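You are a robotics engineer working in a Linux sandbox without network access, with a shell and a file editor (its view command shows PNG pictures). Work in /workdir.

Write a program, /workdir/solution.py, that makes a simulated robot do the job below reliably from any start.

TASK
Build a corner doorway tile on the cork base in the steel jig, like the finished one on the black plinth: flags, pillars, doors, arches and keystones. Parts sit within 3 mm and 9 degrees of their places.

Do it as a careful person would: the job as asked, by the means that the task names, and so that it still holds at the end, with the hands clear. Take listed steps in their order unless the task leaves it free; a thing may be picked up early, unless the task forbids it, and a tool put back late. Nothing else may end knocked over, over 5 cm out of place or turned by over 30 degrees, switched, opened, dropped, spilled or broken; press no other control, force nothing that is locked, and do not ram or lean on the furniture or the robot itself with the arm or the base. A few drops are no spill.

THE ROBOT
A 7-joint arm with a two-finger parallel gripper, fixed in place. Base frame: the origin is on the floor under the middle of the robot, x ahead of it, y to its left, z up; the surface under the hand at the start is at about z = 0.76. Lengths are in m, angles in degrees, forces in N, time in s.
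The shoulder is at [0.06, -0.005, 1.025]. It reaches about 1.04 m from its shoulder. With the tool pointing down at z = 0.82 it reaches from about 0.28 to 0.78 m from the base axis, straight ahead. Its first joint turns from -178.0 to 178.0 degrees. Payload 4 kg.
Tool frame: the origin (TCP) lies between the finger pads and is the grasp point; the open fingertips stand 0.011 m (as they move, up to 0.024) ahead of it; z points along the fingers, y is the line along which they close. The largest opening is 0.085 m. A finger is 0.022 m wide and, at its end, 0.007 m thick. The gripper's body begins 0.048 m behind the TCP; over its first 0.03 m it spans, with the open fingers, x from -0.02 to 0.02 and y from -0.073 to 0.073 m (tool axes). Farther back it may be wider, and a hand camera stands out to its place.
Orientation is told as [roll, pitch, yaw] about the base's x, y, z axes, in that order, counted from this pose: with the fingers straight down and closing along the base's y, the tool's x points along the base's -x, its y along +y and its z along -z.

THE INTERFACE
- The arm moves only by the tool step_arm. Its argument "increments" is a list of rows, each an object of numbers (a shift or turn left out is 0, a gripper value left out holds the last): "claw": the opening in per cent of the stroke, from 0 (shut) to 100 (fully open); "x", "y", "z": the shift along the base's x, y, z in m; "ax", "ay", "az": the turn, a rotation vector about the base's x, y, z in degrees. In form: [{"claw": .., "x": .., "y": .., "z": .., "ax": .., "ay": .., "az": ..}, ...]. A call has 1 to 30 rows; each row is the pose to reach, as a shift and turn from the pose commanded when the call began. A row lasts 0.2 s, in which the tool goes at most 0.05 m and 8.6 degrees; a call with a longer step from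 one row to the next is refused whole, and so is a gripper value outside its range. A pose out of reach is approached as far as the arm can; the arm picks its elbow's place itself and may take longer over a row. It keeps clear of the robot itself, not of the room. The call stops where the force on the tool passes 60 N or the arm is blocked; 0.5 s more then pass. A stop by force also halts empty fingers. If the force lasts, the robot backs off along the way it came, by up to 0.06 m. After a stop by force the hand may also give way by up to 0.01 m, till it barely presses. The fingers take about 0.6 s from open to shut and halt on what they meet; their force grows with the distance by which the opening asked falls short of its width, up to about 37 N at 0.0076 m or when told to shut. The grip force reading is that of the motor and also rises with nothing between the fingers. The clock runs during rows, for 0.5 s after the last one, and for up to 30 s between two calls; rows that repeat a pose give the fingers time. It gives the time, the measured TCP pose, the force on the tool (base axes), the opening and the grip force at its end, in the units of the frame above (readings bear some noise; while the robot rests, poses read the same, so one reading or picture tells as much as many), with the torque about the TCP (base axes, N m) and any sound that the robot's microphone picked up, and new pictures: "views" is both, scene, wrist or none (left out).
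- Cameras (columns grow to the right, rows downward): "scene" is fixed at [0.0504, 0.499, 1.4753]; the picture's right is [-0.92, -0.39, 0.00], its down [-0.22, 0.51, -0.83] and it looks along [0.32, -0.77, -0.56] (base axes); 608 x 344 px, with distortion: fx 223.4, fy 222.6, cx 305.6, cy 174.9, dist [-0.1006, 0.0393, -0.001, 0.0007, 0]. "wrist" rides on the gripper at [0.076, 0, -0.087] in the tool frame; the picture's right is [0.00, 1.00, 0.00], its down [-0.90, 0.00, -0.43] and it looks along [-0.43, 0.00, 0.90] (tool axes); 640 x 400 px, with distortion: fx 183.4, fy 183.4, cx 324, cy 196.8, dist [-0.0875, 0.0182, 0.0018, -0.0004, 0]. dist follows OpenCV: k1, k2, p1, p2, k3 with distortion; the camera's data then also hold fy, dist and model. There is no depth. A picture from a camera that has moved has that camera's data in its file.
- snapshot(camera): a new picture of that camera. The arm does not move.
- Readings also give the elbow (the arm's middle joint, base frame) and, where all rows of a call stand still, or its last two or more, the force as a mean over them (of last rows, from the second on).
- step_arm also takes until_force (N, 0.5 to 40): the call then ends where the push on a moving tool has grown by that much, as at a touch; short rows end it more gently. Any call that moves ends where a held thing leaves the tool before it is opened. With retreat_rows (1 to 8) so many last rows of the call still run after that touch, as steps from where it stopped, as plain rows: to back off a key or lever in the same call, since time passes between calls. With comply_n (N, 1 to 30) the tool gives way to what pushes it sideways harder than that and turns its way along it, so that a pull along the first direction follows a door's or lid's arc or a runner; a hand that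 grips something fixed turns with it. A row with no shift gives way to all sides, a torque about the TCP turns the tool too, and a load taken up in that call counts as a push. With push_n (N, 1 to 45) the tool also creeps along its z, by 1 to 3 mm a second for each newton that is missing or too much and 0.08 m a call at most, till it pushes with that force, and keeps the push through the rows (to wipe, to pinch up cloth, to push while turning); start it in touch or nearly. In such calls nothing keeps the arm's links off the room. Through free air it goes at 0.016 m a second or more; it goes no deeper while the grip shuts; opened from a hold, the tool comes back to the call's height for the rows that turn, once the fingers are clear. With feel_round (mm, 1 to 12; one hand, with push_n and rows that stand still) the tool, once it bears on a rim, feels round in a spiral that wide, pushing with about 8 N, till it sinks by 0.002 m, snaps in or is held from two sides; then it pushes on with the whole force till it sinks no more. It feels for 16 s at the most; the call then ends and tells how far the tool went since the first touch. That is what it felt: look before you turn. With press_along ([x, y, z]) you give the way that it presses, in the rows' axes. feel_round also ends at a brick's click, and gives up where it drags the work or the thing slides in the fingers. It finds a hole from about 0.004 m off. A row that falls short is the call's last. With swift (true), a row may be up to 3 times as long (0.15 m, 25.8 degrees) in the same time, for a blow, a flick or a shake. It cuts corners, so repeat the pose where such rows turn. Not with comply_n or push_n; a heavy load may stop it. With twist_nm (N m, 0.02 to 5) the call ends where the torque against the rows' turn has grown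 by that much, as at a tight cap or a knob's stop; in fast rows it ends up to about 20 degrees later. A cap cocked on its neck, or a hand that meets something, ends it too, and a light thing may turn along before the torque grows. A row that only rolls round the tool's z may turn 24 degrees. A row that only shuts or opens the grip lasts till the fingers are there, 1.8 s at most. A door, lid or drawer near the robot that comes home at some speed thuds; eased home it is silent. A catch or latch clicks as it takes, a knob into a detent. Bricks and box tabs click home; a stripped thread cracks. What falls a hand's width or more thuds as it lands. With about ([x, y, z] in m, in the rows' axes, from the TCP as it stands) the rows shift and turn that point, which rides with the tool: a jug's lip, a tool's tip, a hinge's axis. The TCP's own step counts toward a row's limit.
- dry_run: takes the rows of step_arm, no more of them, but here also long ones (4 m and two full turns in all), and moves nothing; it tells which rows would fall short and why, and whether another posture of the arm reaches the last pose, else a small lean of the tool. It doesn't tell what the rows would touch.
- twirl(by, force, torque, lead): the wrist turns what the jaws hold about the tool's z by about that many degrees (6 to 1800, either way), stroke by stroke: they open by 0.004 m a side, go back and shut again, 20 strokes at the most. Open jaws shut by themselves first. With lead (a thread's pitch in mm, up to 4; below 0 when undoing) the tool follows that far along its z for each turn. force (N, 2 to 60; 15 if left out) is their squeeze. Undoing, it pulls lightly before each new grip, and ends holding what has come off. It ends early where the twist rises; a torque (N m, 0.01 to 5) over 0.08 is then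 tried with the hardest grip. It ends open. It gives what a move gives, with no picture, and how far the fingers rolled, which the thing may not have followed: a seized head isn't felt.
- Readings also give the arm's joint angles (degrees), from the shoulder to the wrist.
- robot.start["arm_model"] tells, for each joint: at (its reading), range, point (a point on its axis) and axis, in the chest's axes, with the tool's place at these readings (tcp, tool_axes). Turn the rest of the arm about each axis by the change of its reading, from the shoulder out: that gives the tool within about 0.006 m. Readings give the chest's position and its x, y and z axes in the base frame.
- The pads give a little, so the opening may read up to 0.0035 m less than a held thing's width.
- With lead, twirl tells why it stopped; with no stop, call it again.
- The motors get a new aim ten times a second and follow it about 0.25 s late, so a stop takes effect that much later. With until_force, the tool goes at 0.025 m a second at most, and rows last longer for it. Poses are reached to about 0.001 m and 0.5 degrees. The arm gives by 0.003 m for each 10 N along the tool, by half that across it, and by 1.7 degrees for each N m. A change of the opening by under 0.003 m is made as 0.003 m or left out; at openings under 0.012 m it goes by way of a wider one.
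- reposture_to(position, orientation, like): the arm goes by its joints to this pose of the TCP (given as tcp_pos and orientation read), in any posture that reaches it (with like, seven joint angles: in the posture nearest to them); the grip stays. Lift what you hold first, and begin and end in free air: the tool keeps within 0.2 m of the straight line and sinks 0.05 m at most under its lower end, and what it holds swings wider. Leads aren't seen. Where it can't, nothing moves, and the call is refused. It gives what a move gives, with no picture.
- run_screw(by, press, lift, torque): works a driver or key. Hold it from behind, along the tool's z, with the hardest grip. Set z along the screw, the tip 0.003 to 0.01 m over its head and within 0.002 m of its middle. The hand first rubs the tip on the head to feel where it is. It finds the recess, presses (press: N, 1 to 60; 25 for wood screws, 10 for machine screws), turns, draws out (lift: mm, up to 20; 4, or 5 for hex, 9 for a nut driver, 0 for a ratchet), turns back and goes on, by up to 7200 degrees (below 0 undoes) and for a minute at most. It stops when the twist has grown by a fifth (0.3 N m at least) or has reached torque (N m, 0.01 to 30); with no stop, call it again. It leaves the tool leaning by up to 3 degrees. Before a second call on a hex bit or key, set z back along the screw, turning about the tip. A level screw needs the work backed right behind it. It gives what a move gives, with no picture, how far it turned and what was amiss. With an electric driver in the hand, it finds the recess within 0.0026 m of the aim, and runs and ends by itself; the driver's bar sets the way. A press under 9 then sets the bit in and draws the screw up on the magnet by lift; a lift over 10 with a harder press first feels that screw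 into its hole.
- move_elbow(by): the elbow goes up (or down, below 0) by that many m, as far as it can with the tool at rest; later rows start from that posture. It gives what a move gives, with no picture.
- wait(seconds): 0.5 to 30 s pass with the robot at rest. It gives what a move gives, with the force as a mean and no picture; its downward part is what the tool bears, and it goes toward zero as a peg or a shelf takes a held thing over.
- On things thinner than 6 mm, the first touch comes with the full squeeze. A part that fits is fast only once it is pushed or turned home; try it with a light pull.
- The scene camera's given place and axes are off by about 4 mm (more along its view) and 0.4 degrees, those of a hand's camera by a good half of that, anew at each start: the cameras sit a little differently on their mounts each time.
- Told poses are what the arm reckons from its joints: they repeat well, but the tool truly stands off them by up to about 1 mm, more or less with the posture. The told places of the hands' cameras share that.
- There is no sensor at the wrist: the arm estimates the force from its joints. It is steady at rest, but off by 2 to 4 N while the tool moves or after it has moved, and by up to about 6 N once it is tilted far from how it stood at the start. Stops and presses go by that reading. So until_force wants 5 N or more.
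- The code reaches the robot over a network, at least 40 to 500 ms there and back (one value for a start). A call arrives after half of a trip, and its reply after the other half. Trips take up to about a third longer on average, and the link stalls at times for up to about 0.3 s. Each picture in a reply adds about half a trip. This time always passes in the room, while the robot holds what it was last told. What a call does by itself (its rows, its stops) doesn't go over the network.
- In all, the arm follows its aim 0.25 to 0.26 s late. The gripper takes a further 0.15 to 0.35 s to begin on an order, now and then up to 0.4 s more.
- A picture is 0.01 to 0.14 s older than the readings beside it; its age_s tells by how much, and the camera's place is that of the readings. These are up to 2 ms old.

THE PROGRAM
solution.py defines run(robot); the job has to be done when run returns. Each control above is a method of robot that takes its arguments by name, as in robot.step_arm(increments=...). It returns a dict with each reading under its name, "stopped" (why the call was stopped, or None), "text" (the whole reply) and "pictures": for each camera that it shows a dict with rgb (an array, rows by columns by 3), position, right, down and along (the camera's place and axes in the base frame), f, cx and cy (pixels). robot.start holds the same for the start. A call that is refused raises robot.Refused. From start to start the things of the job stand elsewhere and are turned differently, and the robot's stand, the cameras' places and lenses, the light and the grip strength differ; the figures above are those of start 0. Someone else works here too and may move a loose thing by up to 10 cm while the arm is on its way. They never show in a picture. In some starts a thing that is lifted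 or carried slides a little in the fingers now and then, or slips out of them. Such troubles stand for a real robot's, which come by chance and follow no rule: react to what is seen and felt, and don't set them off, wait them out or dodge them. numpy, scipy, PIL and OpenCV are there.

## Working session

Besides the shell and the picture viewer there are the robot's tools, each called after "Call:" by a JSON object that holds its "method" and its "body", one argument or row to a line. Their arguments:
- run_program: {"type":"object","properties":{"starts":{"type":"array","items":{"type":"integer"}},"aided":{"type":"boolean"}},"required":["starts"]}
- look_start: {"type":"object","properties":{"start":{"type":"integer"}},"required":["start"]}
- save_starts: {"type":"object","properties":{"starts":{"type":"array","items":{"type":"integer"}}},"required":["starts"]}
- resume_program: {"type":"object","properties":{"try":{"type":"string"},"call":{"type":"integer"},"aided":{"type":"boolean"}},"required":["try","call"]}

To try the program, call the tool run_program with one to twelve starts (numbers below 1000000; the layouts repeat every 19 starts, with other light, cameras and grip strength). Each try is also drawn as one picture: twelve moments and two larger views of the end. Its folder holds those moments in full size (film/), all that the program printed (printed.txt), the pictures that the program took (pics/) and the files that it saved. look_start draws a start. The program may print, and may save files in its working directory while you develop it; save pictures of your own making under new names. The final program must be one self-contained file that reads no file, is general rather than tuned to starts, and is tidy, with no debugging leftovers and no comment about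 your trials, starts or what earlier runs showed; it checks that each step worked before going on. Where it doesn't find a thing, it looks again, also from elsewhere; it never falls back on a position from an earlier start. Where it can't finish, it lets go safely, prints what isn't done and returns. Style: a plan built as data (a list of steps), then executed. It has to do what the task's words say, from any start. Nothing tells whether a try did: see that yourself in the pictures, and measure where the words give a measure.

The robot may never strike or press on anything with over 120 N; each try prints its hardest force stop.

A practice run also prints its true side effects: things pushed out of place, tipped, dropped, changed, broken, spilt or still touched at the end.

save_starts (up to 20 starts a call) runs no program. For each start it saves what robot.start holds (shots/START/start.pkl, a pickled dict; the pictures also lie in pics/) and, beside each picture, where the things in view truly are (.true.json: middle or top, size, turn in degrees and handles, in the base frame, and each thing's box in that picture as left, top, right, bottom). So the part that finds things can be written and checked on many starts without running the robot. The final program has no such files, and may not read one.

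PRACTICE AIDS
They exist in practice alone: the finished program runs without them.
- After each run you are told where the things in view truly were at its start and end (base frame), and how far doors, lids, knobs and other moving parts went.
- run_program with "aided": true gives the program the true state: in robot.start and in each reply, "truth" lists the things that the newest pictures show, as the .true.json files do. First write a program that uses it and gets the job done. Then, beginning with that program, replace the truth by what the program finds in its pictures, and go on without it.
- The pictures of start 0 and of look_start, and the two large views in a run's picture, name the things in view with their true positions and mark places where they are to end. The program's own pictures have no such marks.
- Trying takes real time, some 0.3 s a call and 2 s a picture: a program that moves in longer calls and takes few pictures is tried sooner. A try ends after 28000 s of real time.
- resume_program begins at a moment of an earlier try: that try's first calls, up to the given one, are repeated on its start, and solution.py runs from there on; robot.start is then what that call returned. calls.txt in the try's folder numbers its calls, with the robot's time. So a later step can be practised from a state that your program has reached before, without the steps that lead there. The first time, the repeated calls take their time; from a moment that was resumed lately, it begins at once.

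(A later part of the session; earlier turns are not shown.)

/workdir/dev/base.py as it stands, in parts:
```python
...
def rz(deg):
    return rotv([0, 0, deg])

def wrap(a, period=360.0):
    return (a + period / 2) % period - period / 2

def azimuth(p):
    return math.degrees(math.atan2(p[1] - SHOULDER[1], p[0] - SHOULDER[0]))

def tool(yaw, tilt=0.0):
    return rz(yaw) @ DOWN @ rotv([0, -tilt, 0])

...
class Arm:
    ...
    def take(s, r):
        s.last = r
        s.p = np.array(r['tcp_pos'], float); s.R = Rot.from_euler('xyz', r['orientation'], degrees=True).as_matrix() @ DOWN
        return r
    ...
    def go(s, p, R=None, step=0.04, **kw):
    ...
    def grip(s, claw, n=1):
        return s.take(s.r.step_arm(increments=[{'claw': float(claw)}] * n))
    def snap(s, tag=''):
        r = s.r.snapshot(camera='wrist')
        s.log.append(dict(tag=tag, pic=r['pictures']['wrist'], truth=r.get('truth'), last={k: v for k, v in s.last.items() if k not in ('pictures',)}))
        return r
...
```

```bash
cd /workdir; head -62 runs/007_start0/printed.txt
```

```text
hysteresis
(0, 0, 0) [0. 0. 0.] [-0.5 -0.1 -0.8] [0.2, 0.1, -179.0] [-23.8, 57.9, -10.5, 63.0, 10.4, 59.9, 14.0]
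(0.2, 0, 0) [0.2 0.  0. ] [-0.4 -0.1 -0.7] [0.2, 0.1, -179.0] [-23.8, 57.8, -10.5, 63.0, 10.4, 59.9, 14.0]
(0.2, 0, 0) [0.4 0.  0. ] [-0.4 -0.1 -0.7] [0.2, 0.1, -179.0] [-23.8, 57.8, -10.5, 63.0, 10.4, 59.9, 14.0]
(0.2, 0, 0) [0.6 0.  0. ] [-0.4 -0.1 -0.7] [0.2, 0.1, -179.0] [-23.8, 57.8, -10.5, 63.0, 10.4, 59.9, 14.0]
(0.2, 0, 0) [0.8 0.  0. ] [ 0.3  0.2 -0.5] [0.2, 0.1, -179.0] [-23.7, 57.9, -10.5, 62.7, 10.4, 60.0, 13.9]
(0.2, 0, 0) [1. 0. 0.] [ 0.2  0.3 -0.9] [0.2, 0.1, -179.0] [-23.7, 57.9, -10.5, 62.8, 10.4, 60.0, 13.9]
(0.2, 0, 0) [1.2 0.  0. ] [ 0.3  0.3 -0.8] [0.2, 0.1, -179.0] [-23.7, 57.9, -10.5, 62.8, 10.4, 60.0, 13.9]
(-0.2, 0, 0) [1. 0. 0.] [ 0.3  0.3 -0.8] [0.2, 0.1, -179.0] [-23.7, 57.9, -10.5, 62.8, 10.4, 60.0, 13.9]
(-0.2, 0, 0) [0.8 0.  0. ] [ 0.3  0.3 -0.8] [0.2, 0.1, -179.0] [-23.7, 57.9, -10.5, 62.8, 10.4, 60.0, 13.9]
(-0.2, 0, 0) [0.6 0.  0. ] [ 0.3  0.3 -0.8] [0.2, 0.1, -179.0] [-23.7, 57.9, -10.5, 62.8, 10.4, 60.0, 13.9]
(-0.2, 0, 0) [0.4 0.  0. ] [-0.8 -0.5 -0.6] [0.2, 0.1, -179.0] [-23.8, 57.8, -10.5, 63.0, 10.4, 59.9, 14.0]
(-0.2, 0, 0) [0.2 0.  0. ] [-0.8 -0.4 -0.6] [0.2, 0.1, -179.0] [-23.8, 57.8, -10.5, 63.0, 10.4, 59.9, 14.0]
(-0.2, 0, 0) [0. 0. 0.] [-0.8 -0.4 -0.6] [0.2, 0.1, -179.0] [-23.8, 57.8, -10.5, 63.0, 10.4, 59.9, 14.0]
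(-0.2, 0, 0) [-0.2  0.   0. ] [-0.8 -0.4 -0.6] [0.2, 0.1, -179.0] [-23.8, 57.8, -10.5, 63.0, 10.4, 59.9, 14.0]
(-0.2, 0, 0) [-0.4  0.   0. ] [-0.8 -0.4 -0.6] [0.2, 0.1, -179.0] [-23.8, 57.8, -10.5, 63.0, 10.4, 59.9, 14.0]
(0, 0.2, 0) [-0.4  0.2  0. ] [-0.8 -0.4 -0.6] [0.2, 0.1, -179.0] [-23.8, 57.8, -10.5, 63.0, 10.4, 59.9, 14.0]
(0, 0.2, 0) [-0.4  0.4  0. ] [-0.9  0.5 -0.8] [0.2, 0.1, -178.9] [-23.7, 57.8, -10.5, 63.2, 10.4, 59.8, 13.9]
(0, 0.2, 0) [-0.4  0.6  0. ] [-1.   0.1 -1. ] [0.2, 0.1, -179.0] [-23.8, 57.8, -10.5, 63.1, 10.4, 59.8, 13.9]
(0, 0.2, 0) [-0.4  0.8  0. ] [-1.   0.  -0.9] [0.2, 0.1, -179.0] [-23.8, 57.8, -10.5, 63.1, 10.4, 59.8, 13.9]
(0, 0.2, 0) [-0.4  1.   0. ] [-1.4  1.4 -0.9] [0.2, 0.1, -178.9] [-23.7, 57.7, -10.5, 63.3, 10.4, 59.7, 13.9]
(0, 0.2, 0) [-0.4  1.2  0. ] [-1.4  1.3 -0.9] [0.2, 0.1, -179.0] [-23.7, 57.7, -10.5, 63.3, 10.4, 59.7, 13.9]
(0, -0.2, 0) [-0.4  1.   0. ] [-1.4  1.3 -0.9] [0.2, 0.1, -179.0] [-23.7, 57.7, -10.5, 63.3, 10.4, 59.7, 13.9]
(0, -0.2, 0) [-0.4  0.8  0. ] [-1.4  1.3 -0.9] [0.2, 0.1, -179.0] [-23.7, 57.7, -10.5, 63.3, 10.4, 59.7, 13.9]
(0, -0.2, 0) [-0.4  0.6  0. ] [-1.2  0.  -0.7] [0.2, 0.1, -179.0] [-23.8, 57.8, -10.5, 63.1, 10.4, 59.8, 14.0]
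(0, -0.2, 0) [-0.4  0.4  0. ] [-1.1  0.1 -0.9] [0.2, 0.1, -179.0] [-23.8, 57.8, -10.5, 63.1, 10.4, 59.8, 13.9]
(0, -0.2, 0) [-0.4  0.2  0. ] [-1.1  0.1 -0.8] [0.2, 0.1, -179.0] [-23.8, 57.8, -10.5, 63.1, 10.4, 59.8, 13.9]
(0, -0.2, 0) [-0.4  0.   0. ] [-1.1  0.2 -0.8] [0.2, 0.1, -179.0] [-23.8, 57.8, -10.5, 63.1, 10.4, 59.8, 14.0]
(0, 0, 0.3) [-0.4  0.   0.3] [-1.1  0.2 -0.8] [0.2, 0.1, -179.0] [-23.8, 57.8, -10.5, 63.1, 10.4, 59.8, 14.0]
(0, 0, 0.3) [-0.4  0.   0.6] [-1.1  0.2 -0.8] [0.2, 0.1, -179.0] [-23.8, 57.8, -10.5, 63.1, 10.4, 59.8, 14.0]
(0, 0, 0.3) [-0.4  0.   0.9] [-1.   0.1  0.2] [0.2, 0.1, -179.0] [-23.8, 57.7, -10.5, 63.1, 10.4, 59.9, 14.0]
(0, 0, 0.3) [-0.4  0.   1.2] [-1.   0.1  0.1] [0.2, 0.1, -179.0] [-23.8, 57.7, -10.5, 63.1, 10.4, 59.9, 14.0]
(0, 0, -0.3) [-0.4  0.   0.9] [-1.   0.2  0.1] [0.2, 0.1, -179.0] [-23.8, 57.7, -10.5, 63.1, 10.4, 59.9, 14.0]
(0, 0, -0.3) [-0.4  0.   0.6] [-1.   0.1  0.1] [0.2, 0.1, -179.0] [-23.8, 57.7, -10.5, 63.1, 10.4, 59.9, 14.0]
(0, 0, -0.3) [-0.4  0.   0.3] [-1.  -0.1 -1.1] [0.2, 0.1, -179.0] [-23.8, 57.8, -10.5, 63.1, 10.4, 59.8, 14.0]
(0, 0, -0.3) [-0.4  0.  -0. ] [-1.  -0.1 -1. ] [0.2, 0.1, -179.0] [-23.8, 57.8, -10.5, 63.1, 10.4, 59.8, 14.0]
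[([0.528, -0.313, 0.86], 135.0, 0)]
try 0 0 [ -0.5  -0.5 -26.4]
     8 [ -0.3  -0.3 -19.2] [-0.2, -1.0, 0.6] [([0.528, -0.314, 0.795], 135.0, 0)]
     16 [ -0.3  -0.5 -19. ] [0.6, -0.8, 0.5] [([0.528, -0.313, 0.795], 135.0, 1)]
     25 [ -0.3  -0.5 -16.7] [-0.8, -1.7, -0.9] [([0.528, -0.313, 0.794], 135.0, 4)]
try 0.6 0 [  0.2  -0.1 -24.8]
     8 [  0.1  -0.3 -17.3] [0.1, -2.7, 1.8] [([0.528, -0.313, 0.795], 135.0, 4)]
     16 [-0.3 -0.2  0. ] [-2.0, 0.5, 6.9] [([0.527, -0.313, 0.778], 135.0, 3)]
try -0.6 0 [ -0.8   0.3 -25.6]
     8 [ 0.2 -0.3 -0.2] [1.1, -1.8, 1.2] [([0.527, -0.314, 0.778], 135.0, 4)]
try 0 0.6 [ -0.3   0.4 -25.2]
     8 [  0.2   0.1 -17.1] [0.7, -1.0, 1.8] [([0.527, -0.314, 0.795], 135.0, 4)]
     16 [-0.3  0.2  0.1] [-2.9, 1.5, 6.9] [([0.527, -0.313, 0.778], 135.0, 3)]
try 0 -0.6 [  0.4   0.9 -25.8]
     8 [ -0.6  -0.2 -16.6] [0.0, -1.3, 1.9] [([0.527, -0.313, 0.794], 135.0, 4)]
     16 [-0.3  0.4 -0.1] [-1.0, -0.8, 6.0] [([0.527, -0.314, 0.778], 135.0, 4)]
try 1.2 0 [  1.   -0.1 -25.3]
     8 [  0.5  -0.9 -17.5] [0.9, -1.6, 3.2] [([0.528, -0.313, 0.795], 135.0, 3)]
     16 [  0.3  -0.8 -17.2] [0.8, -1.3, 3.3] [([0.528, -0.313, 0.795], 135.0, 4)]
     25 [  0.8  -0.6 -16. ] [0.8, -2.5, 2.2] [([0.528, -0.314, 0.796], 135.0, 9)]
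try -1.2 0 [ -1.6  -0.6 -25.9]
     8 [-0.8  0.9 -2.7] [1.2, -2.9, -2.1] [([0.526, -0.313, 0.783], 135.0, 9)]
     16 [-0.5  0.5 -2.5] [0.2, -2.1, 4.9] [([0.526, -0.313, 0.783], 135.0, 9)]
     25 [-0.4  0.6  0.2] [-1.3, -1.2, 10.0] [([0.526, -0.313, 0.78], 135.0, 8)]
try 0 1.2 [  0.    1.3 -26.2]
     8 [  0.4   0.6 -16.6] [1.2, -2.2, 1.6] [([0.527, -0.314, 0.796], 135.0, 8)]
```

```bash
cd /workdir; cat > dev/ex6.py <<'EOF'
def tip_ahead(width):
    return 0.011 + math.sqrt(0.05715**2 - (width / 2 - 0.005)**2) - 0.0431 - 0.001
CORK = 0.772
def run(robot):
    a = Arm(robot); rng = np.random.default_rng(1)
    T = list(robot.start['truth'])
    jig = [t for t in T if t['name'] == 'steel tile jig'][0]
    J = np.array(jig['centre'][:2] + [CORK]); jy = jig['yaw']
    t = [t for t in T if t['name'] == 'holed floor flag'][2]
    hole = np.array([-.0095, 0, 0])
    c = np.array(t['centre']) + rz(t['yaw']) @ hole; gy = jy - 90; goal = J + rz(jy) @ [19, 19, 0] / 1000 + rz(gy) @ hole
    g = min((0, 180), key=lambda g: max(abs(wrap(t['yaw'] + g - azimuth(c) - 180)), abs(wrap(gy + g - azimuth(goal) - 180))))
    R = tool(t['yaw'] + g)
    a.go([c[0], c[1], 0.91], R, claw=60); a.snap()
    p = np.r_[c[:2], 0.7615 + tip_ahead(0.037)]
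    a.go(p + [0, 0, .02], R); a.go(p, R); a.go(p, R); a.grip(0)
    off = a.p - np.r_[c[:2], 0.76]
    off[:2] = 0
    a.go([c[0], c[1], 0.88], R)
    q = goal + off; R2 = tool(gy + g)
    a.go([q[0], q[1], 0.88], R2)
    tr = lambda: [(x['centre'], x['yaw'], x['tilt']) for x in a.last.get('truth', []) if x['name'] in ('holed floor flag', 'steel tile jig') and x['centre'][2] > 0.77]
    rel = lambda: (R2.T @ (a.p - q) * 1000).round(1)
    for k in range(24):
        method = k % 3
        d = rng.uniform(-1, 1, 2)
        h = q + R2 @ [d[0] / 1000, d[1] / 1000, 0] + [0, 0, 0.025]
        a.go(h, R2); a.go(h, R2)
        print('try', method, rel(), end=' ')
        a.go([a.p[0], a.p[1], q[2] - 0.003], step=0.005, until_force=6)
        print(rel(), end=' ')
        for n in range(3):
            if a.p[2] < q[2] + 0.012: break
            t0 = a.last['time_s']
            if method == 0:
                a.take(robot.step_arm(increments=[{}] * 2, push_n=8, feel_round=1.5))
                if k == 0: print(a.last['text'])
            elif method == 1:
                rows = [dict(x=r * math.cos(i * 2.4), y=r * math.sin(i * 2.4), z=-0.0018) for i, r in enumerate(np.linspace(0.0011, 0.0003, 12))]
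                a.take(robot.step_arm(increments=rows))
                a.go([a.p[0], a.p[1], q[2] - 0.003], step=0.005, until_force=6)
            else:
                a.go(a.p + [0, 0, 0.0015]); a.grip(41); a.grip(0)
                a.go([a.p[0], a.p[1], q[2] - 0.003], step=0.005, until_force=6)
            print('|', rel(), round(a.last['time_s'] - t0, 1), end=' ')
        print(tr())
        for n in range(3):
            a.go(a.p * [1, 1, 0] + [0, 0, q[2] + 0.028], step=0.005, until_force=5)
            if a.p[2] > q[2] + 0.026: break
            print('   pull', rel(), tr())
        if a.last['grip_width'] < 0.03: print('lost', a.last['text']); break
EOF
cat dev/base.py dev/ex6.py > solution.py
```

```text
(no output)
```

Call:
{"method": "run_program", "body": {
  "starts": [0],
  "aided": true
}}

```text
start 0: the program ran to its end; ended at 312 s after 190 calls; force stops 0; side effects: ct flag c is still touched; picture: runs/008_start0/film.png
truly, at the start (base frame, m): holed floor flag middle [0.737, -0.218, 0.764], turned -71.0 degrees; holed floor flag middle [0.372, -0.244, 0.764], turned 50.0 degrees; holed floor flag middle [0.651, -0.204, 0.764], turned -179.0 degrees; plain floor flag middle [0.445, -0.176, 0.764], turned -29.0 degrees; corner pillar middle [0.288, -0.418, 0.798], turned 59.0 degrees; door jamb middle [0.421, -0.369, 0.788], turned -46.0 degrees; door jamb middle [0.315, -0.385, 0.788], turned 18.0 degrees; plank door middle [0.38, -0.479, 0.795], turned -174.0 degrees; plank door middle [0.375, -0.437, 0.795], turned -174.0 degrees; stone arch middle [0.625, -0.089, 0.774], turned 121.0 degrees; stone arch middle [0.259, -0.355, 0.774], turned 82.0 degrees; ochre keystone middle [0.591, -0.175, 0.768], turned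 -66.0 degrees; ochre keystone middle [0.665, -0.317, 0.768], turned -60.0 degrees; steel tile jig middle [0.527, -0.286, 0.777], turned -135.0 degrees; finished sample tile middle [0.728, -0.056, 0.818], turned -135.0 degrees; rough plaster cast middle [0.608, -0.396, 0.766], turned -135.0 degrees
truly, at the end (base frame, m): holed floor flag middle [0.737, -0.218, 0.764], turned -71.0 degrees; holed floor flag middle [0.372, -0.244, 0.764], turned 50.0 degrees; holed floor flag middle [0.525, -0.311, 0.801], turned 135.0 degrees; plain floor flag middle [0.445, -0.176, 0.764], turned -29.0 degrees; corner pillar middle [0.288, -0.418, 0.798], turned 59.0 degrees; door jamb middle [0.421, -0.369, 0.788], turned -46.0 degrees; door jamb middle [0.315, -0.385, 0.788], turned 18.0 degrees; plank door middle [0.38, -0.479, 0.795], turned -174.0 degrees; plank door middle [0.375, -0.437, 0.795], turned -174.0 degrees; stone arch middle [0.625, -0.089, 0.774], turned 121.0 degrees; stone arch middle [0.259, -0.355, 0.774], turned 82.0 degrees; ochre keystone middle [0.591, -0.175, 0.768], turned -66.0 degrees; ochre keystone middle [0.665, -0.317, 0.768], turned -60.0 degrees; steel tile jig middle [0.526, -0.285, 0.777], turned -136.0 degrees; rough plaster cast middle [0.608, -0.396, 0.766], turned -135.0 degrees; stirring rod middle [0.594, -0.488, 0.763], turned -45.0 degrees
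7], -135.0, 0)]
try 1 [ -0.2  -0.6 -25.2] [ -0.4  -0.3 -17.6] | [-0.2 -0.3  0.6] 4.6 [([0.527, -0.313, 0.777], 134.0, 0), ([0.527, -0.286, 0.777], -135.0, 0)]
try 2 [ -0.2   0.9 -25.2] [ -0.2   0.1 -18. ] | [-0.4 -0.   0.6] 5.7 [([0.527, -0.313, 0.777], 135.0, 0), ([0.527, -0.286, 0.777], -135.0, 0)]
try 0 [  1.8   0.2 -25.9] [  1.4   0.4 -19.2] | [-0.8  0.8  0.5] 5.0 [([0.526, -0.313, 0.777], 134.0, 0), ([0.526, -0.286, 0.777], -136.0, 0)]
try 1 [ -0.4  -0.8 -24.4] [ -0.3   0.3 -17.5] | [-0.4  0.3  0.7] 4.7 [([0.527, -0.313, 0.776], 135.0, 0), ([0.526, -0.286, 0.777], -136.0, 0)]
   pull [  0.1  -0.6 -25.9] [([0.527, -0.312, 0.803], 135.0, 0), ([0.527, -0.286, 0.777], -135.0, 0)]
try 2 [ -0.6   0.7 -24.9] [-0.4  0.3  0.8] [([0.527, -0.313, 0.777], 134.0, 0), ([0.527, -0.286, 0.777], -135.0, 0)]
try 0 [  0.9  -1.2 -25.2] [ -0.1   0.2 -17.8] | [-1.1  0.4  0.7] 8.5 [([0.526, -0.313, 0.777], 134.0, 0), ([0.526, -0.286, 0.777], -136.0, 0)]
try 1 [  0.1  -0.4 -24.4] [ -0.1  -0.  -18.2] | [ -0.1   0.  -18.1] 4.4 | [ -0.3   0.2 -18. ] 4.4 | [ -0.2  -0.  -17.9] 4.4 [([0.527, -0.313, 0.795], 135.0, 1), ([0.526, -0.286, 0.777], -136.0, 0)]
try 2 [  0.8   1.1 -25.3] [  0.9   0.8 -19.2] | [  0.8   0.4 -18.7] 5.0 | [  1.2   0.7 -19.3] 5.1 | [  0.6   0.6 -18.7] 4.9 [([0.527, -0.314, 0.796], 134.0, 1), ([0.526, -0.286, 0.777], -136.0, 0)]
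try 0 [ -0.    0.3 -24.6] [-0.6  0.8  0.7] [([0.526, -0.313, 0.777], 134.0, 0), ([0.526, -0.286, 0.777], -136.0, 0)]
try 1 [  0.8  -1.4 -25.5] [ -0.1  -0.3 -18.4] | [  0.1  -0.5 -18.8] 4.6 | [ -0.   -0.5 -18.7] 4.4 | [  0.3  -1.  -18.9] 4.4 [([0.528, -0.313, 0.796], 134.0, 1), ([0.526, -0.286, 0.777], -136.0, 0)]
try 2 [  0.8   0.5 -24.5] [ -0.5   0.5 -17.9] | [ -0.    0.3 -18.1] 4.9 | [  0.1   0.3 -18.5] 4.8 | [  0.1   0.2 -18.4] 5.0 [([0.527, -0.313, 0.796], 135.0, 1), ([0.526, -0.286, 0.777], -136.0, 0)]
try 0 [  0.1   0.7 -25.6] [ -0.7   0.2 -17.1] | [-0.6  0.4  0.8] 19.1 [([0.527, -0.313, 0.776], 133.0, 0), ([0.526, -0.286, 0.777], -136.0, 0)]
   pull [ -2.1  -2.2 -22.9] [([0.527, -0.31, 0.8], 134.0, 0), ([0.526, -0.285, 0.777], -136.0, 0)]
try 1 [  0.5   0.5 -24.6] [  0.1  -0.  -14.4] | [  0.8   0.3 -14.2] 4.4 | [  0.9   0.2 -14.2] 4.5 | [  0.8  -0.2 -14.2] 4.4 [([0.525, -0.311, 0.787], 135.0, 42), ([0.526, -0.285, 0.777], -136.0, 0)]
try 2 [  0.8   1.2 -24.9] [  0.5   0.2 -14.3] | [  1.    0.2 -14.3] 4.8 | [  0.8   0.2 -14.3] 5.0 | [  1.4   0.2 -14.2] 5.0 [([0.525, -0.311, 0.787], 135.0, 42), ([0.526, -0.285, 0.777], -136.0, 0)]
```

```bash
cd /workdir; head -32 runs/008_start0/printed.txt
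```

```text
try 0 [ -0.    0.6 -25.1] [0.2 0.2 0.5] [([0.527, -0.313, 0.777], 134.0, 0), ([0.527, -0.286, 0.777], -135.0, 0)]
try 1 [  0.3   1.  -26. ] [-0.   0.4  0.4] [([0.527, -0.313, 0.777], 134.0, 0), ([0.527, -0.286, 0.777], -135.0, 0)]
try 2 [ -0.1   0.2 -25.8] [  0.1   0.5 -17.8] | [ -0.2   0.8 -17. ] 4.9 | [  0.3   0.3 -18.2] 5.1 | [-0.   0.4  0.5] 5.6 [([0.527, -0.313, 0.777], 134.0, 0), ([0.526, -0.286, 0.777], -135.0, 0)]
   pull [ -0.2   0.2 -17.2] [([0.527, -0.313, 0.794], 134.0, 0), ([0.526, -0.286, 0.777], -135.0, 0)]
try 0 [  0.3   0.3 -25.1] [  0.2   0.2 -18.1] | [-0.1  1.1  0.4] 4.7 [([0.526, -0.314, 0.777], 134.0, 0), ([0.526, -0.286, 0.777], -135.0, 0)]
try 1 [  0.8  -1.3 -25.2] [ -0.1   0.2 -17.4] | [-0.   0.2  0.6] 5.0 [([0.527, -0.313, 0.777], 134.0, 0), ([0.526, -0.286, 0.777], -135.0, 0)]
try 2 [  0.8   0.9 -24.9] [0.1 0.1 0.4] [([0.527, -0.313, 0.777], 134.0, 0), ([0.527, -0.286, 0.777], -135.0, 0)]
try 0 [  0.5   0.5 -25.5] [-0.3  0.4  0.7] [([0.527, -0.313, 0.777], 135.0, 0), ([0.527, -0.286, 0.777], -135.0, 0)]
try 1 [ -0.7  -0.7 -25.5] [ -0.1   0.3 -17.4] | [-0.5  0.1  0.5] 4.7 [([0.527, -0.313, 0.777], 135.0, 0), ([0.526, -0.286, 0.777], -135.0, 0)]
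try 2 [ -1.1  -0.5 -24.4] [-0.5 -0.3  0.8] [([0.527, -0.312, 0.776], 134.0, 0), ([0.527, -0.286, 0.777], -135.0, 0)]
try 0 [ -1.5  -0.6 -25.9] [-0.6 -0.3  0.7] [([0.527, -0.312, 0.777], 134.0, 0), ([0.527, -0.286, 0.777], -135.0, 0)]
try 1 [ -0.2  -0.6 -25.2] [ -0.4  -0.3 -17.6] | [-0.2 -0.3  0.6] 4.6 [([0.527, -0.313, 0.777], 134.0, 0), ([0.527, -0.286, 0.777], -135.0, 0)]
try 2 [ -0.2   0.9 -25.2] [ -0.2   0.1 -18. ] | [-0.4 -0.   0.6] 5.7 [([0.527, -0.313, 0.777], 135.0, 0), ([0.527, -0.286, 0.777], -135.0, 0)]
try 0 [  1.8   0.2 -25.9] [  1.4   0.4 -19.2] | [-0.8  0.8  0.5] 5.0 [([0.526, -0.313, 0.777], 134.0, 0), ([0.526, -0.286, 0.777], -136.0, 0)]
try 1 [ -0.4  -0.8 -24.4] [ -0.3   0.3 -17.5] | [-0.4  0.3  0.7] 4.7 [([0.527, -0.313, 0.776], 135.0, 0), ([0.526, -0.286, 0.777], -136.0, 0)]
   pull [  0.1  -0.6 -25.9] [([0.527, -0.312, 0.803], 135.0, 0), ([0.527, -0.286, 0.777], -135.0, 0)]
try 2 [ -0.6   0.7 -24.9] [-0.4  0.3  0.8] [([0.527, -0.313, 0.777], 134.0, 0), ([0.527, -0.286, 0.777], -135.0, 0)]
try 0 [  0.9  -1.2 -25.2] [ -0.1   0.2 -17.8] | [-1.1  0.4  0.7] 8.5 [([0.526, -0.313, 0.777], 134.0, 0), ([0.526, -0.286, 0.777], -136.0, 0)]
try 1 [  0.1  -0.4 -24.4] [ -0.1  -0.  -18.2] | [ -0.1   0.  -18.1] 4.4 | [ -0.3   0.2 -18. ] 4.4 | [ -0.2  -0.  -17.9] 4.4 [([0.527, -0.313, 0.795], 135.0, 1), ([0.526, -0.286, 0.777], -136.0, 0)]
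try 2 [  0.8   1.1 -25.3] [  0.9   0.8 -19.2] | [  0.8   0.4 -18.7] 5.0 | [  1.2   0.7 -19.3] 5.1 | [  0.6   0.6 -18.7] 4.9 [([0.527, -0.314, 0.796], 134.0, 1), ([0.526, -0.286, 0.777], -136.0, 0)]
try 0 [ -0.    0.3 -24.6] [-0.6  0.8  0.7] [([0.526, -0.313, 0.777], 134.0, 0), ([0.526, -0.286, 0.777], -136.0, 0)]
try 1 [  0.8  -1.4 -25.5] [ -0.1  -0.3 -18.4] | [  0.1  -0.5 -18.8] 4.6 | [ -0.   -0.5 -18.7] 4.4 | [  0.3  -1.  -18.9] 4.4 [([0.528, -0.313, 0.796], 134.0, 1), ([0.526, -0.286, 0.777], -136.0, 0)]
try 2 [  0.8   0.5 -24.5] [ -0.5   0.5 -17.9] | [ -0.    0.3 -18.1] 4.9 | [  0.1   0.3 -18.5] 4.8 | [  0.1   0.2 -18.4] 5.0 [([0.527, -0.313, 0.796], 135.0, 1), ([0.526, -0.286, 0.777], -136.0, 0)]
try 0 [  0.1   0.7 -25.6] [ -0.7   0.2 -17.1] | [-0.6  0.4  0.8] 19.1 [([0.527, -0.313, 0.776], 133.0, 0), ([0.526, -0.286, 0.777], -136.0, 0)]
   pull [ -2.1  -2.2 -22.9] [([0.527, -0.31, 0.8], 134.0, 0), ([0.526, -0.285, 0.777], -136.0, 0)]
try 1 [  0.5   0.5 -24.6] [  0.1  -0.  -14.4] | [  0.8   0.3 -14.2] 4.4 | [  0.9   0.2 -14.2] 4.5 | [  0.8  -0.2 -14.2] 4.4 [([0.525, -0.311, 0.787], 135.0, 42), ([0.526, -0.285, 0.777], -136.0, 0)]
try 2 [  0.8   1.2 -24.9] [  0.5   0.2 -14.3] | [  1.    0.2 -14.3] 4.8 | [  0.8   0.2 -14.3] 5.0 | [  1.4   0.2 -14.2] 5.0 [([0.525, -0.311, 0.787], 135.0, 42), ([0.526, -0.285, 0.777], -136.0, 0)]
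```

```bash
cd /workdir; cat > dev/ex7.py <<'EOF'
TABLE = 0.76
def tip_ahead(width):
    return 0.011 + math.sqrt(0.05715**2 - (width / 2 - 0.005)**2) - 0.0431 - 0.001

CORK = 0.772
PLAN = [('plain floor flag', 19, -19, 0, 0, (0, 90), 37, 1.5, (0, 0)),
        ('holed floor flag', 19, 19, 0, -90, (0,), 37, 1.5, (-8, 0)),
        ('holed floor flag', -19, -19, 0, 90, (90,), 37, 1.5, (0, 8)),
        ('holed floor flag', -19, 19, 0, 0, (0,), 37, 4.0, (-8, 0)),
        ('corner pillar', -28.5, 28.5, 9, 0, (0, 90), 19, 45, (0, 0)),
        ('door jamb', 28.5, 28.5, 9, 0, (0,), 19, 22, (0, 0)),
        ('door jamb', -28.5, -28.5, 9, -90, (0,), 19, 22, (0, 0)),
        ('plank door', 0, 28.5, 9, 0, (0,), 6, 34, (0, 0)),
        ('plank door', -28.5, 0, 9, -90, (0,), 6, 34, (0, 0)),
        ('stone arch', 8, 28.5, 57, 0, (0,), 19, 8, (8, 0)),
        ('stone arch', -28.5, -8, 57, -90, (0,), 19, 8, (8, 0)),
        ('ochre keystone', 0, 28.5, 73, 0, (0,), 21, 4, (0, 0)),
        ('ochre keystone', -28.5, 0, 73, -90, (0,), 21, 4, (0, 0))]

def run(robot):
    a = Arm(robot)
    T = list(robot.start['truth'])
    c = np.mean([t['centre'] for t in T if t['name'] in [p[0] for p in PLAN]], 0)
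    R = tool(azimuth(c) + 180)
    a.go([a.p[0], a.p[1], 1.0]); a.go(np.r_[c[:2] * 0.9, 0.98], R); a.snap()
    jig = [t for t in a.log[-1]['truth'] + T if t['name'] == 'steel tile jig'][0]
    J = np.array(jig['centre'][:2] + [CORK]); jy = jig['yaw']
    print('jig', J, jy)
    def fine(p, R, tol=0.0005):
        for k in range(3):
            a.go(p, R)
            if np.linalg.norm((a.p - p)[:2]) < tol or a.last['stopped']: break
    def near(name, p, src=None):
        c = [t for t in (src or a.log[-1]['truth']) if t['name'] == name]
        if c: return min(c, key=lambda t: np.linalg.norm(np.array(t['centre']) - p))
    state = {}
    take = a.take
    def spy(r):
        take(r)
        if 'sound' in r: print('      sound', r['sound'], a.last['time_s'])
        if state.get('name'):
            t = near(state['name'], a.p, r.get('truth'))
            if t:
                rel = a.R.T @ (np.array(t['centre']) - a.p) * 1000
                if 'rel' in state and (np.linalg.norm(rel - state['rel']) > 1.7 or abs(t['tilt'] - state['tilt']) > 2):
                    print('      EVENT', state['phase'], r['time_s'], 'held', round(r['time_s'] - state['t0'], 1), (rel - state['rel']).round(0), t['centre'], t['yaw'], t['tilt'], r['grip_width'], r['stopped'], r['tcp_pos'])
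                state.update(rel=rel, tilt=t['tilt'])
        return r
    a.take = spy
    for name, x, y, z, yaw, axes, w, tip, gx in PLAN:
        t = [t for t in T if t['name'] == name][0]; T.remove(t)
        c = np.array(t['centre']); goal = J + rz(jy) @ [x, y, z] / 1000; gy = jy + yaw
        if np.hypot(c[0] - .06, c[1]) > 0.715: print(name, 'too far'); continue
        opts = [g + k for g in axes for k in (0, 180)]
        g = min(opts, key=lambda g: max(abs(wrap(t['yaw'] + g - azimuth(c) - 180)), abs(wrap(gy + g - azimuth(goal) - 180))))
        R = tool(t['yaw'] + g)
        a.go([a.p[0], a.p[1], 0.89]); a.go([c[0], c[1], 0.89], R, claw=(w + 14) / 0.85)
        a.snap(name + ' above'); t = near(name, c)
        if np.linalg.norm(c - t['centre']) > 0.002: print('      MOVED', c, t['centre'], t['yaw'], t['tilt'])
        c = np.array(t['centre']); R = tool(t['yaw'] + g)
        off = np.array([gx[0] / 1000, gx[1] / 1000, tip / 1000 + tip_ahead(w / 1000)])
        p = np.r_[c[:2], t['foot_top_z'][0]] + rz(t['yaw']) @ off
        a.go(p * [1, 1, 0] + [0, 0, 0.89], R); a.go(p + [0, 0, 0.02], R); fine(p, R)
        state.clear(); state.update(name=name, phase='grip', t0=a.last['time_s'])
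        a.grip(0)
        print(name, a.last['grip_width'], a.last['gripper_force'], end=' ')
        off = rz(-t['yaw']) @ (a.p - np.r_[c[:2], t['foot_top_z'][0]]); off[1 if g % 180 == 0 else 0] = 0
        hz = 0.862 + off[2]
        state['phase'] = 'lift'; a.go([a.p[0], a.p[1], hz], R)
        q = goal + rz(gy) @ off; R2 = tool(gy + g)
        state['phase'] = 'carry'; a.go([q[0], q[1], hz], R2)
        if a.last['grip_width'] < w / 1000 - 0.003:
            a.snap('lost'); print('LOST', [(t['centre'], t['yaw'], t['tilt']) for t in a.log[-1]['truth'] if t['name'] == name]); state.clear(); a.grip(50); continue
        lift = {'plain floor flag': 0.008, 'holed floor flag': 0.024, 'corner pillar': 0.015, 'door jamb': 0.015, 'plank door': 0.079, 'stone arch': 0.031, 'ochre keystone': 0.016}[name]
        state['phase'] = 'hover'; fine(q + [0, 0, lift], R2)
        state['phase'] = 'insert'
        a.go([a.p[0], a.p[1], q[2] - 0.003], step=0.005, until_force=6)
        print('down', (R2.T @ (a.p - q) * 1000).round(1), end=' ')
        if a.p[2] > q[2] + (0.006 if tip == 4.0 and 'flag' in name else 0.0015):
            t0 = a.last['time_s']
            a.take(robot.step_arm(increments=[{}] * 2, push_n=8, feel_round=1.5))
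            print('feel', (R2.T @ (a.p - q) * 1000).round(1), round(a.last['time_s'] - t0, 1), end=' ')
        nm = state.pop('name'); 
        a.grip((w + 8) / 0.85)
        a.go(a.p + [0, 0, 0.04])
        t = near(name, goal + [0, 0, 0.01], a.last['truth']); print('->', (rz(-jy) @ (np.array(t['centre'][:2] + t['foot_top_z'][:1]) - goal) * 1000).round(0), wrap(t['yaw'] - gy), t['tilt'])
    a.go([a.p[0], a.p[1], 0.95])
EOF
cat dev/base.py dev/ex7.py > solution.py
```

```text
(no output)
```

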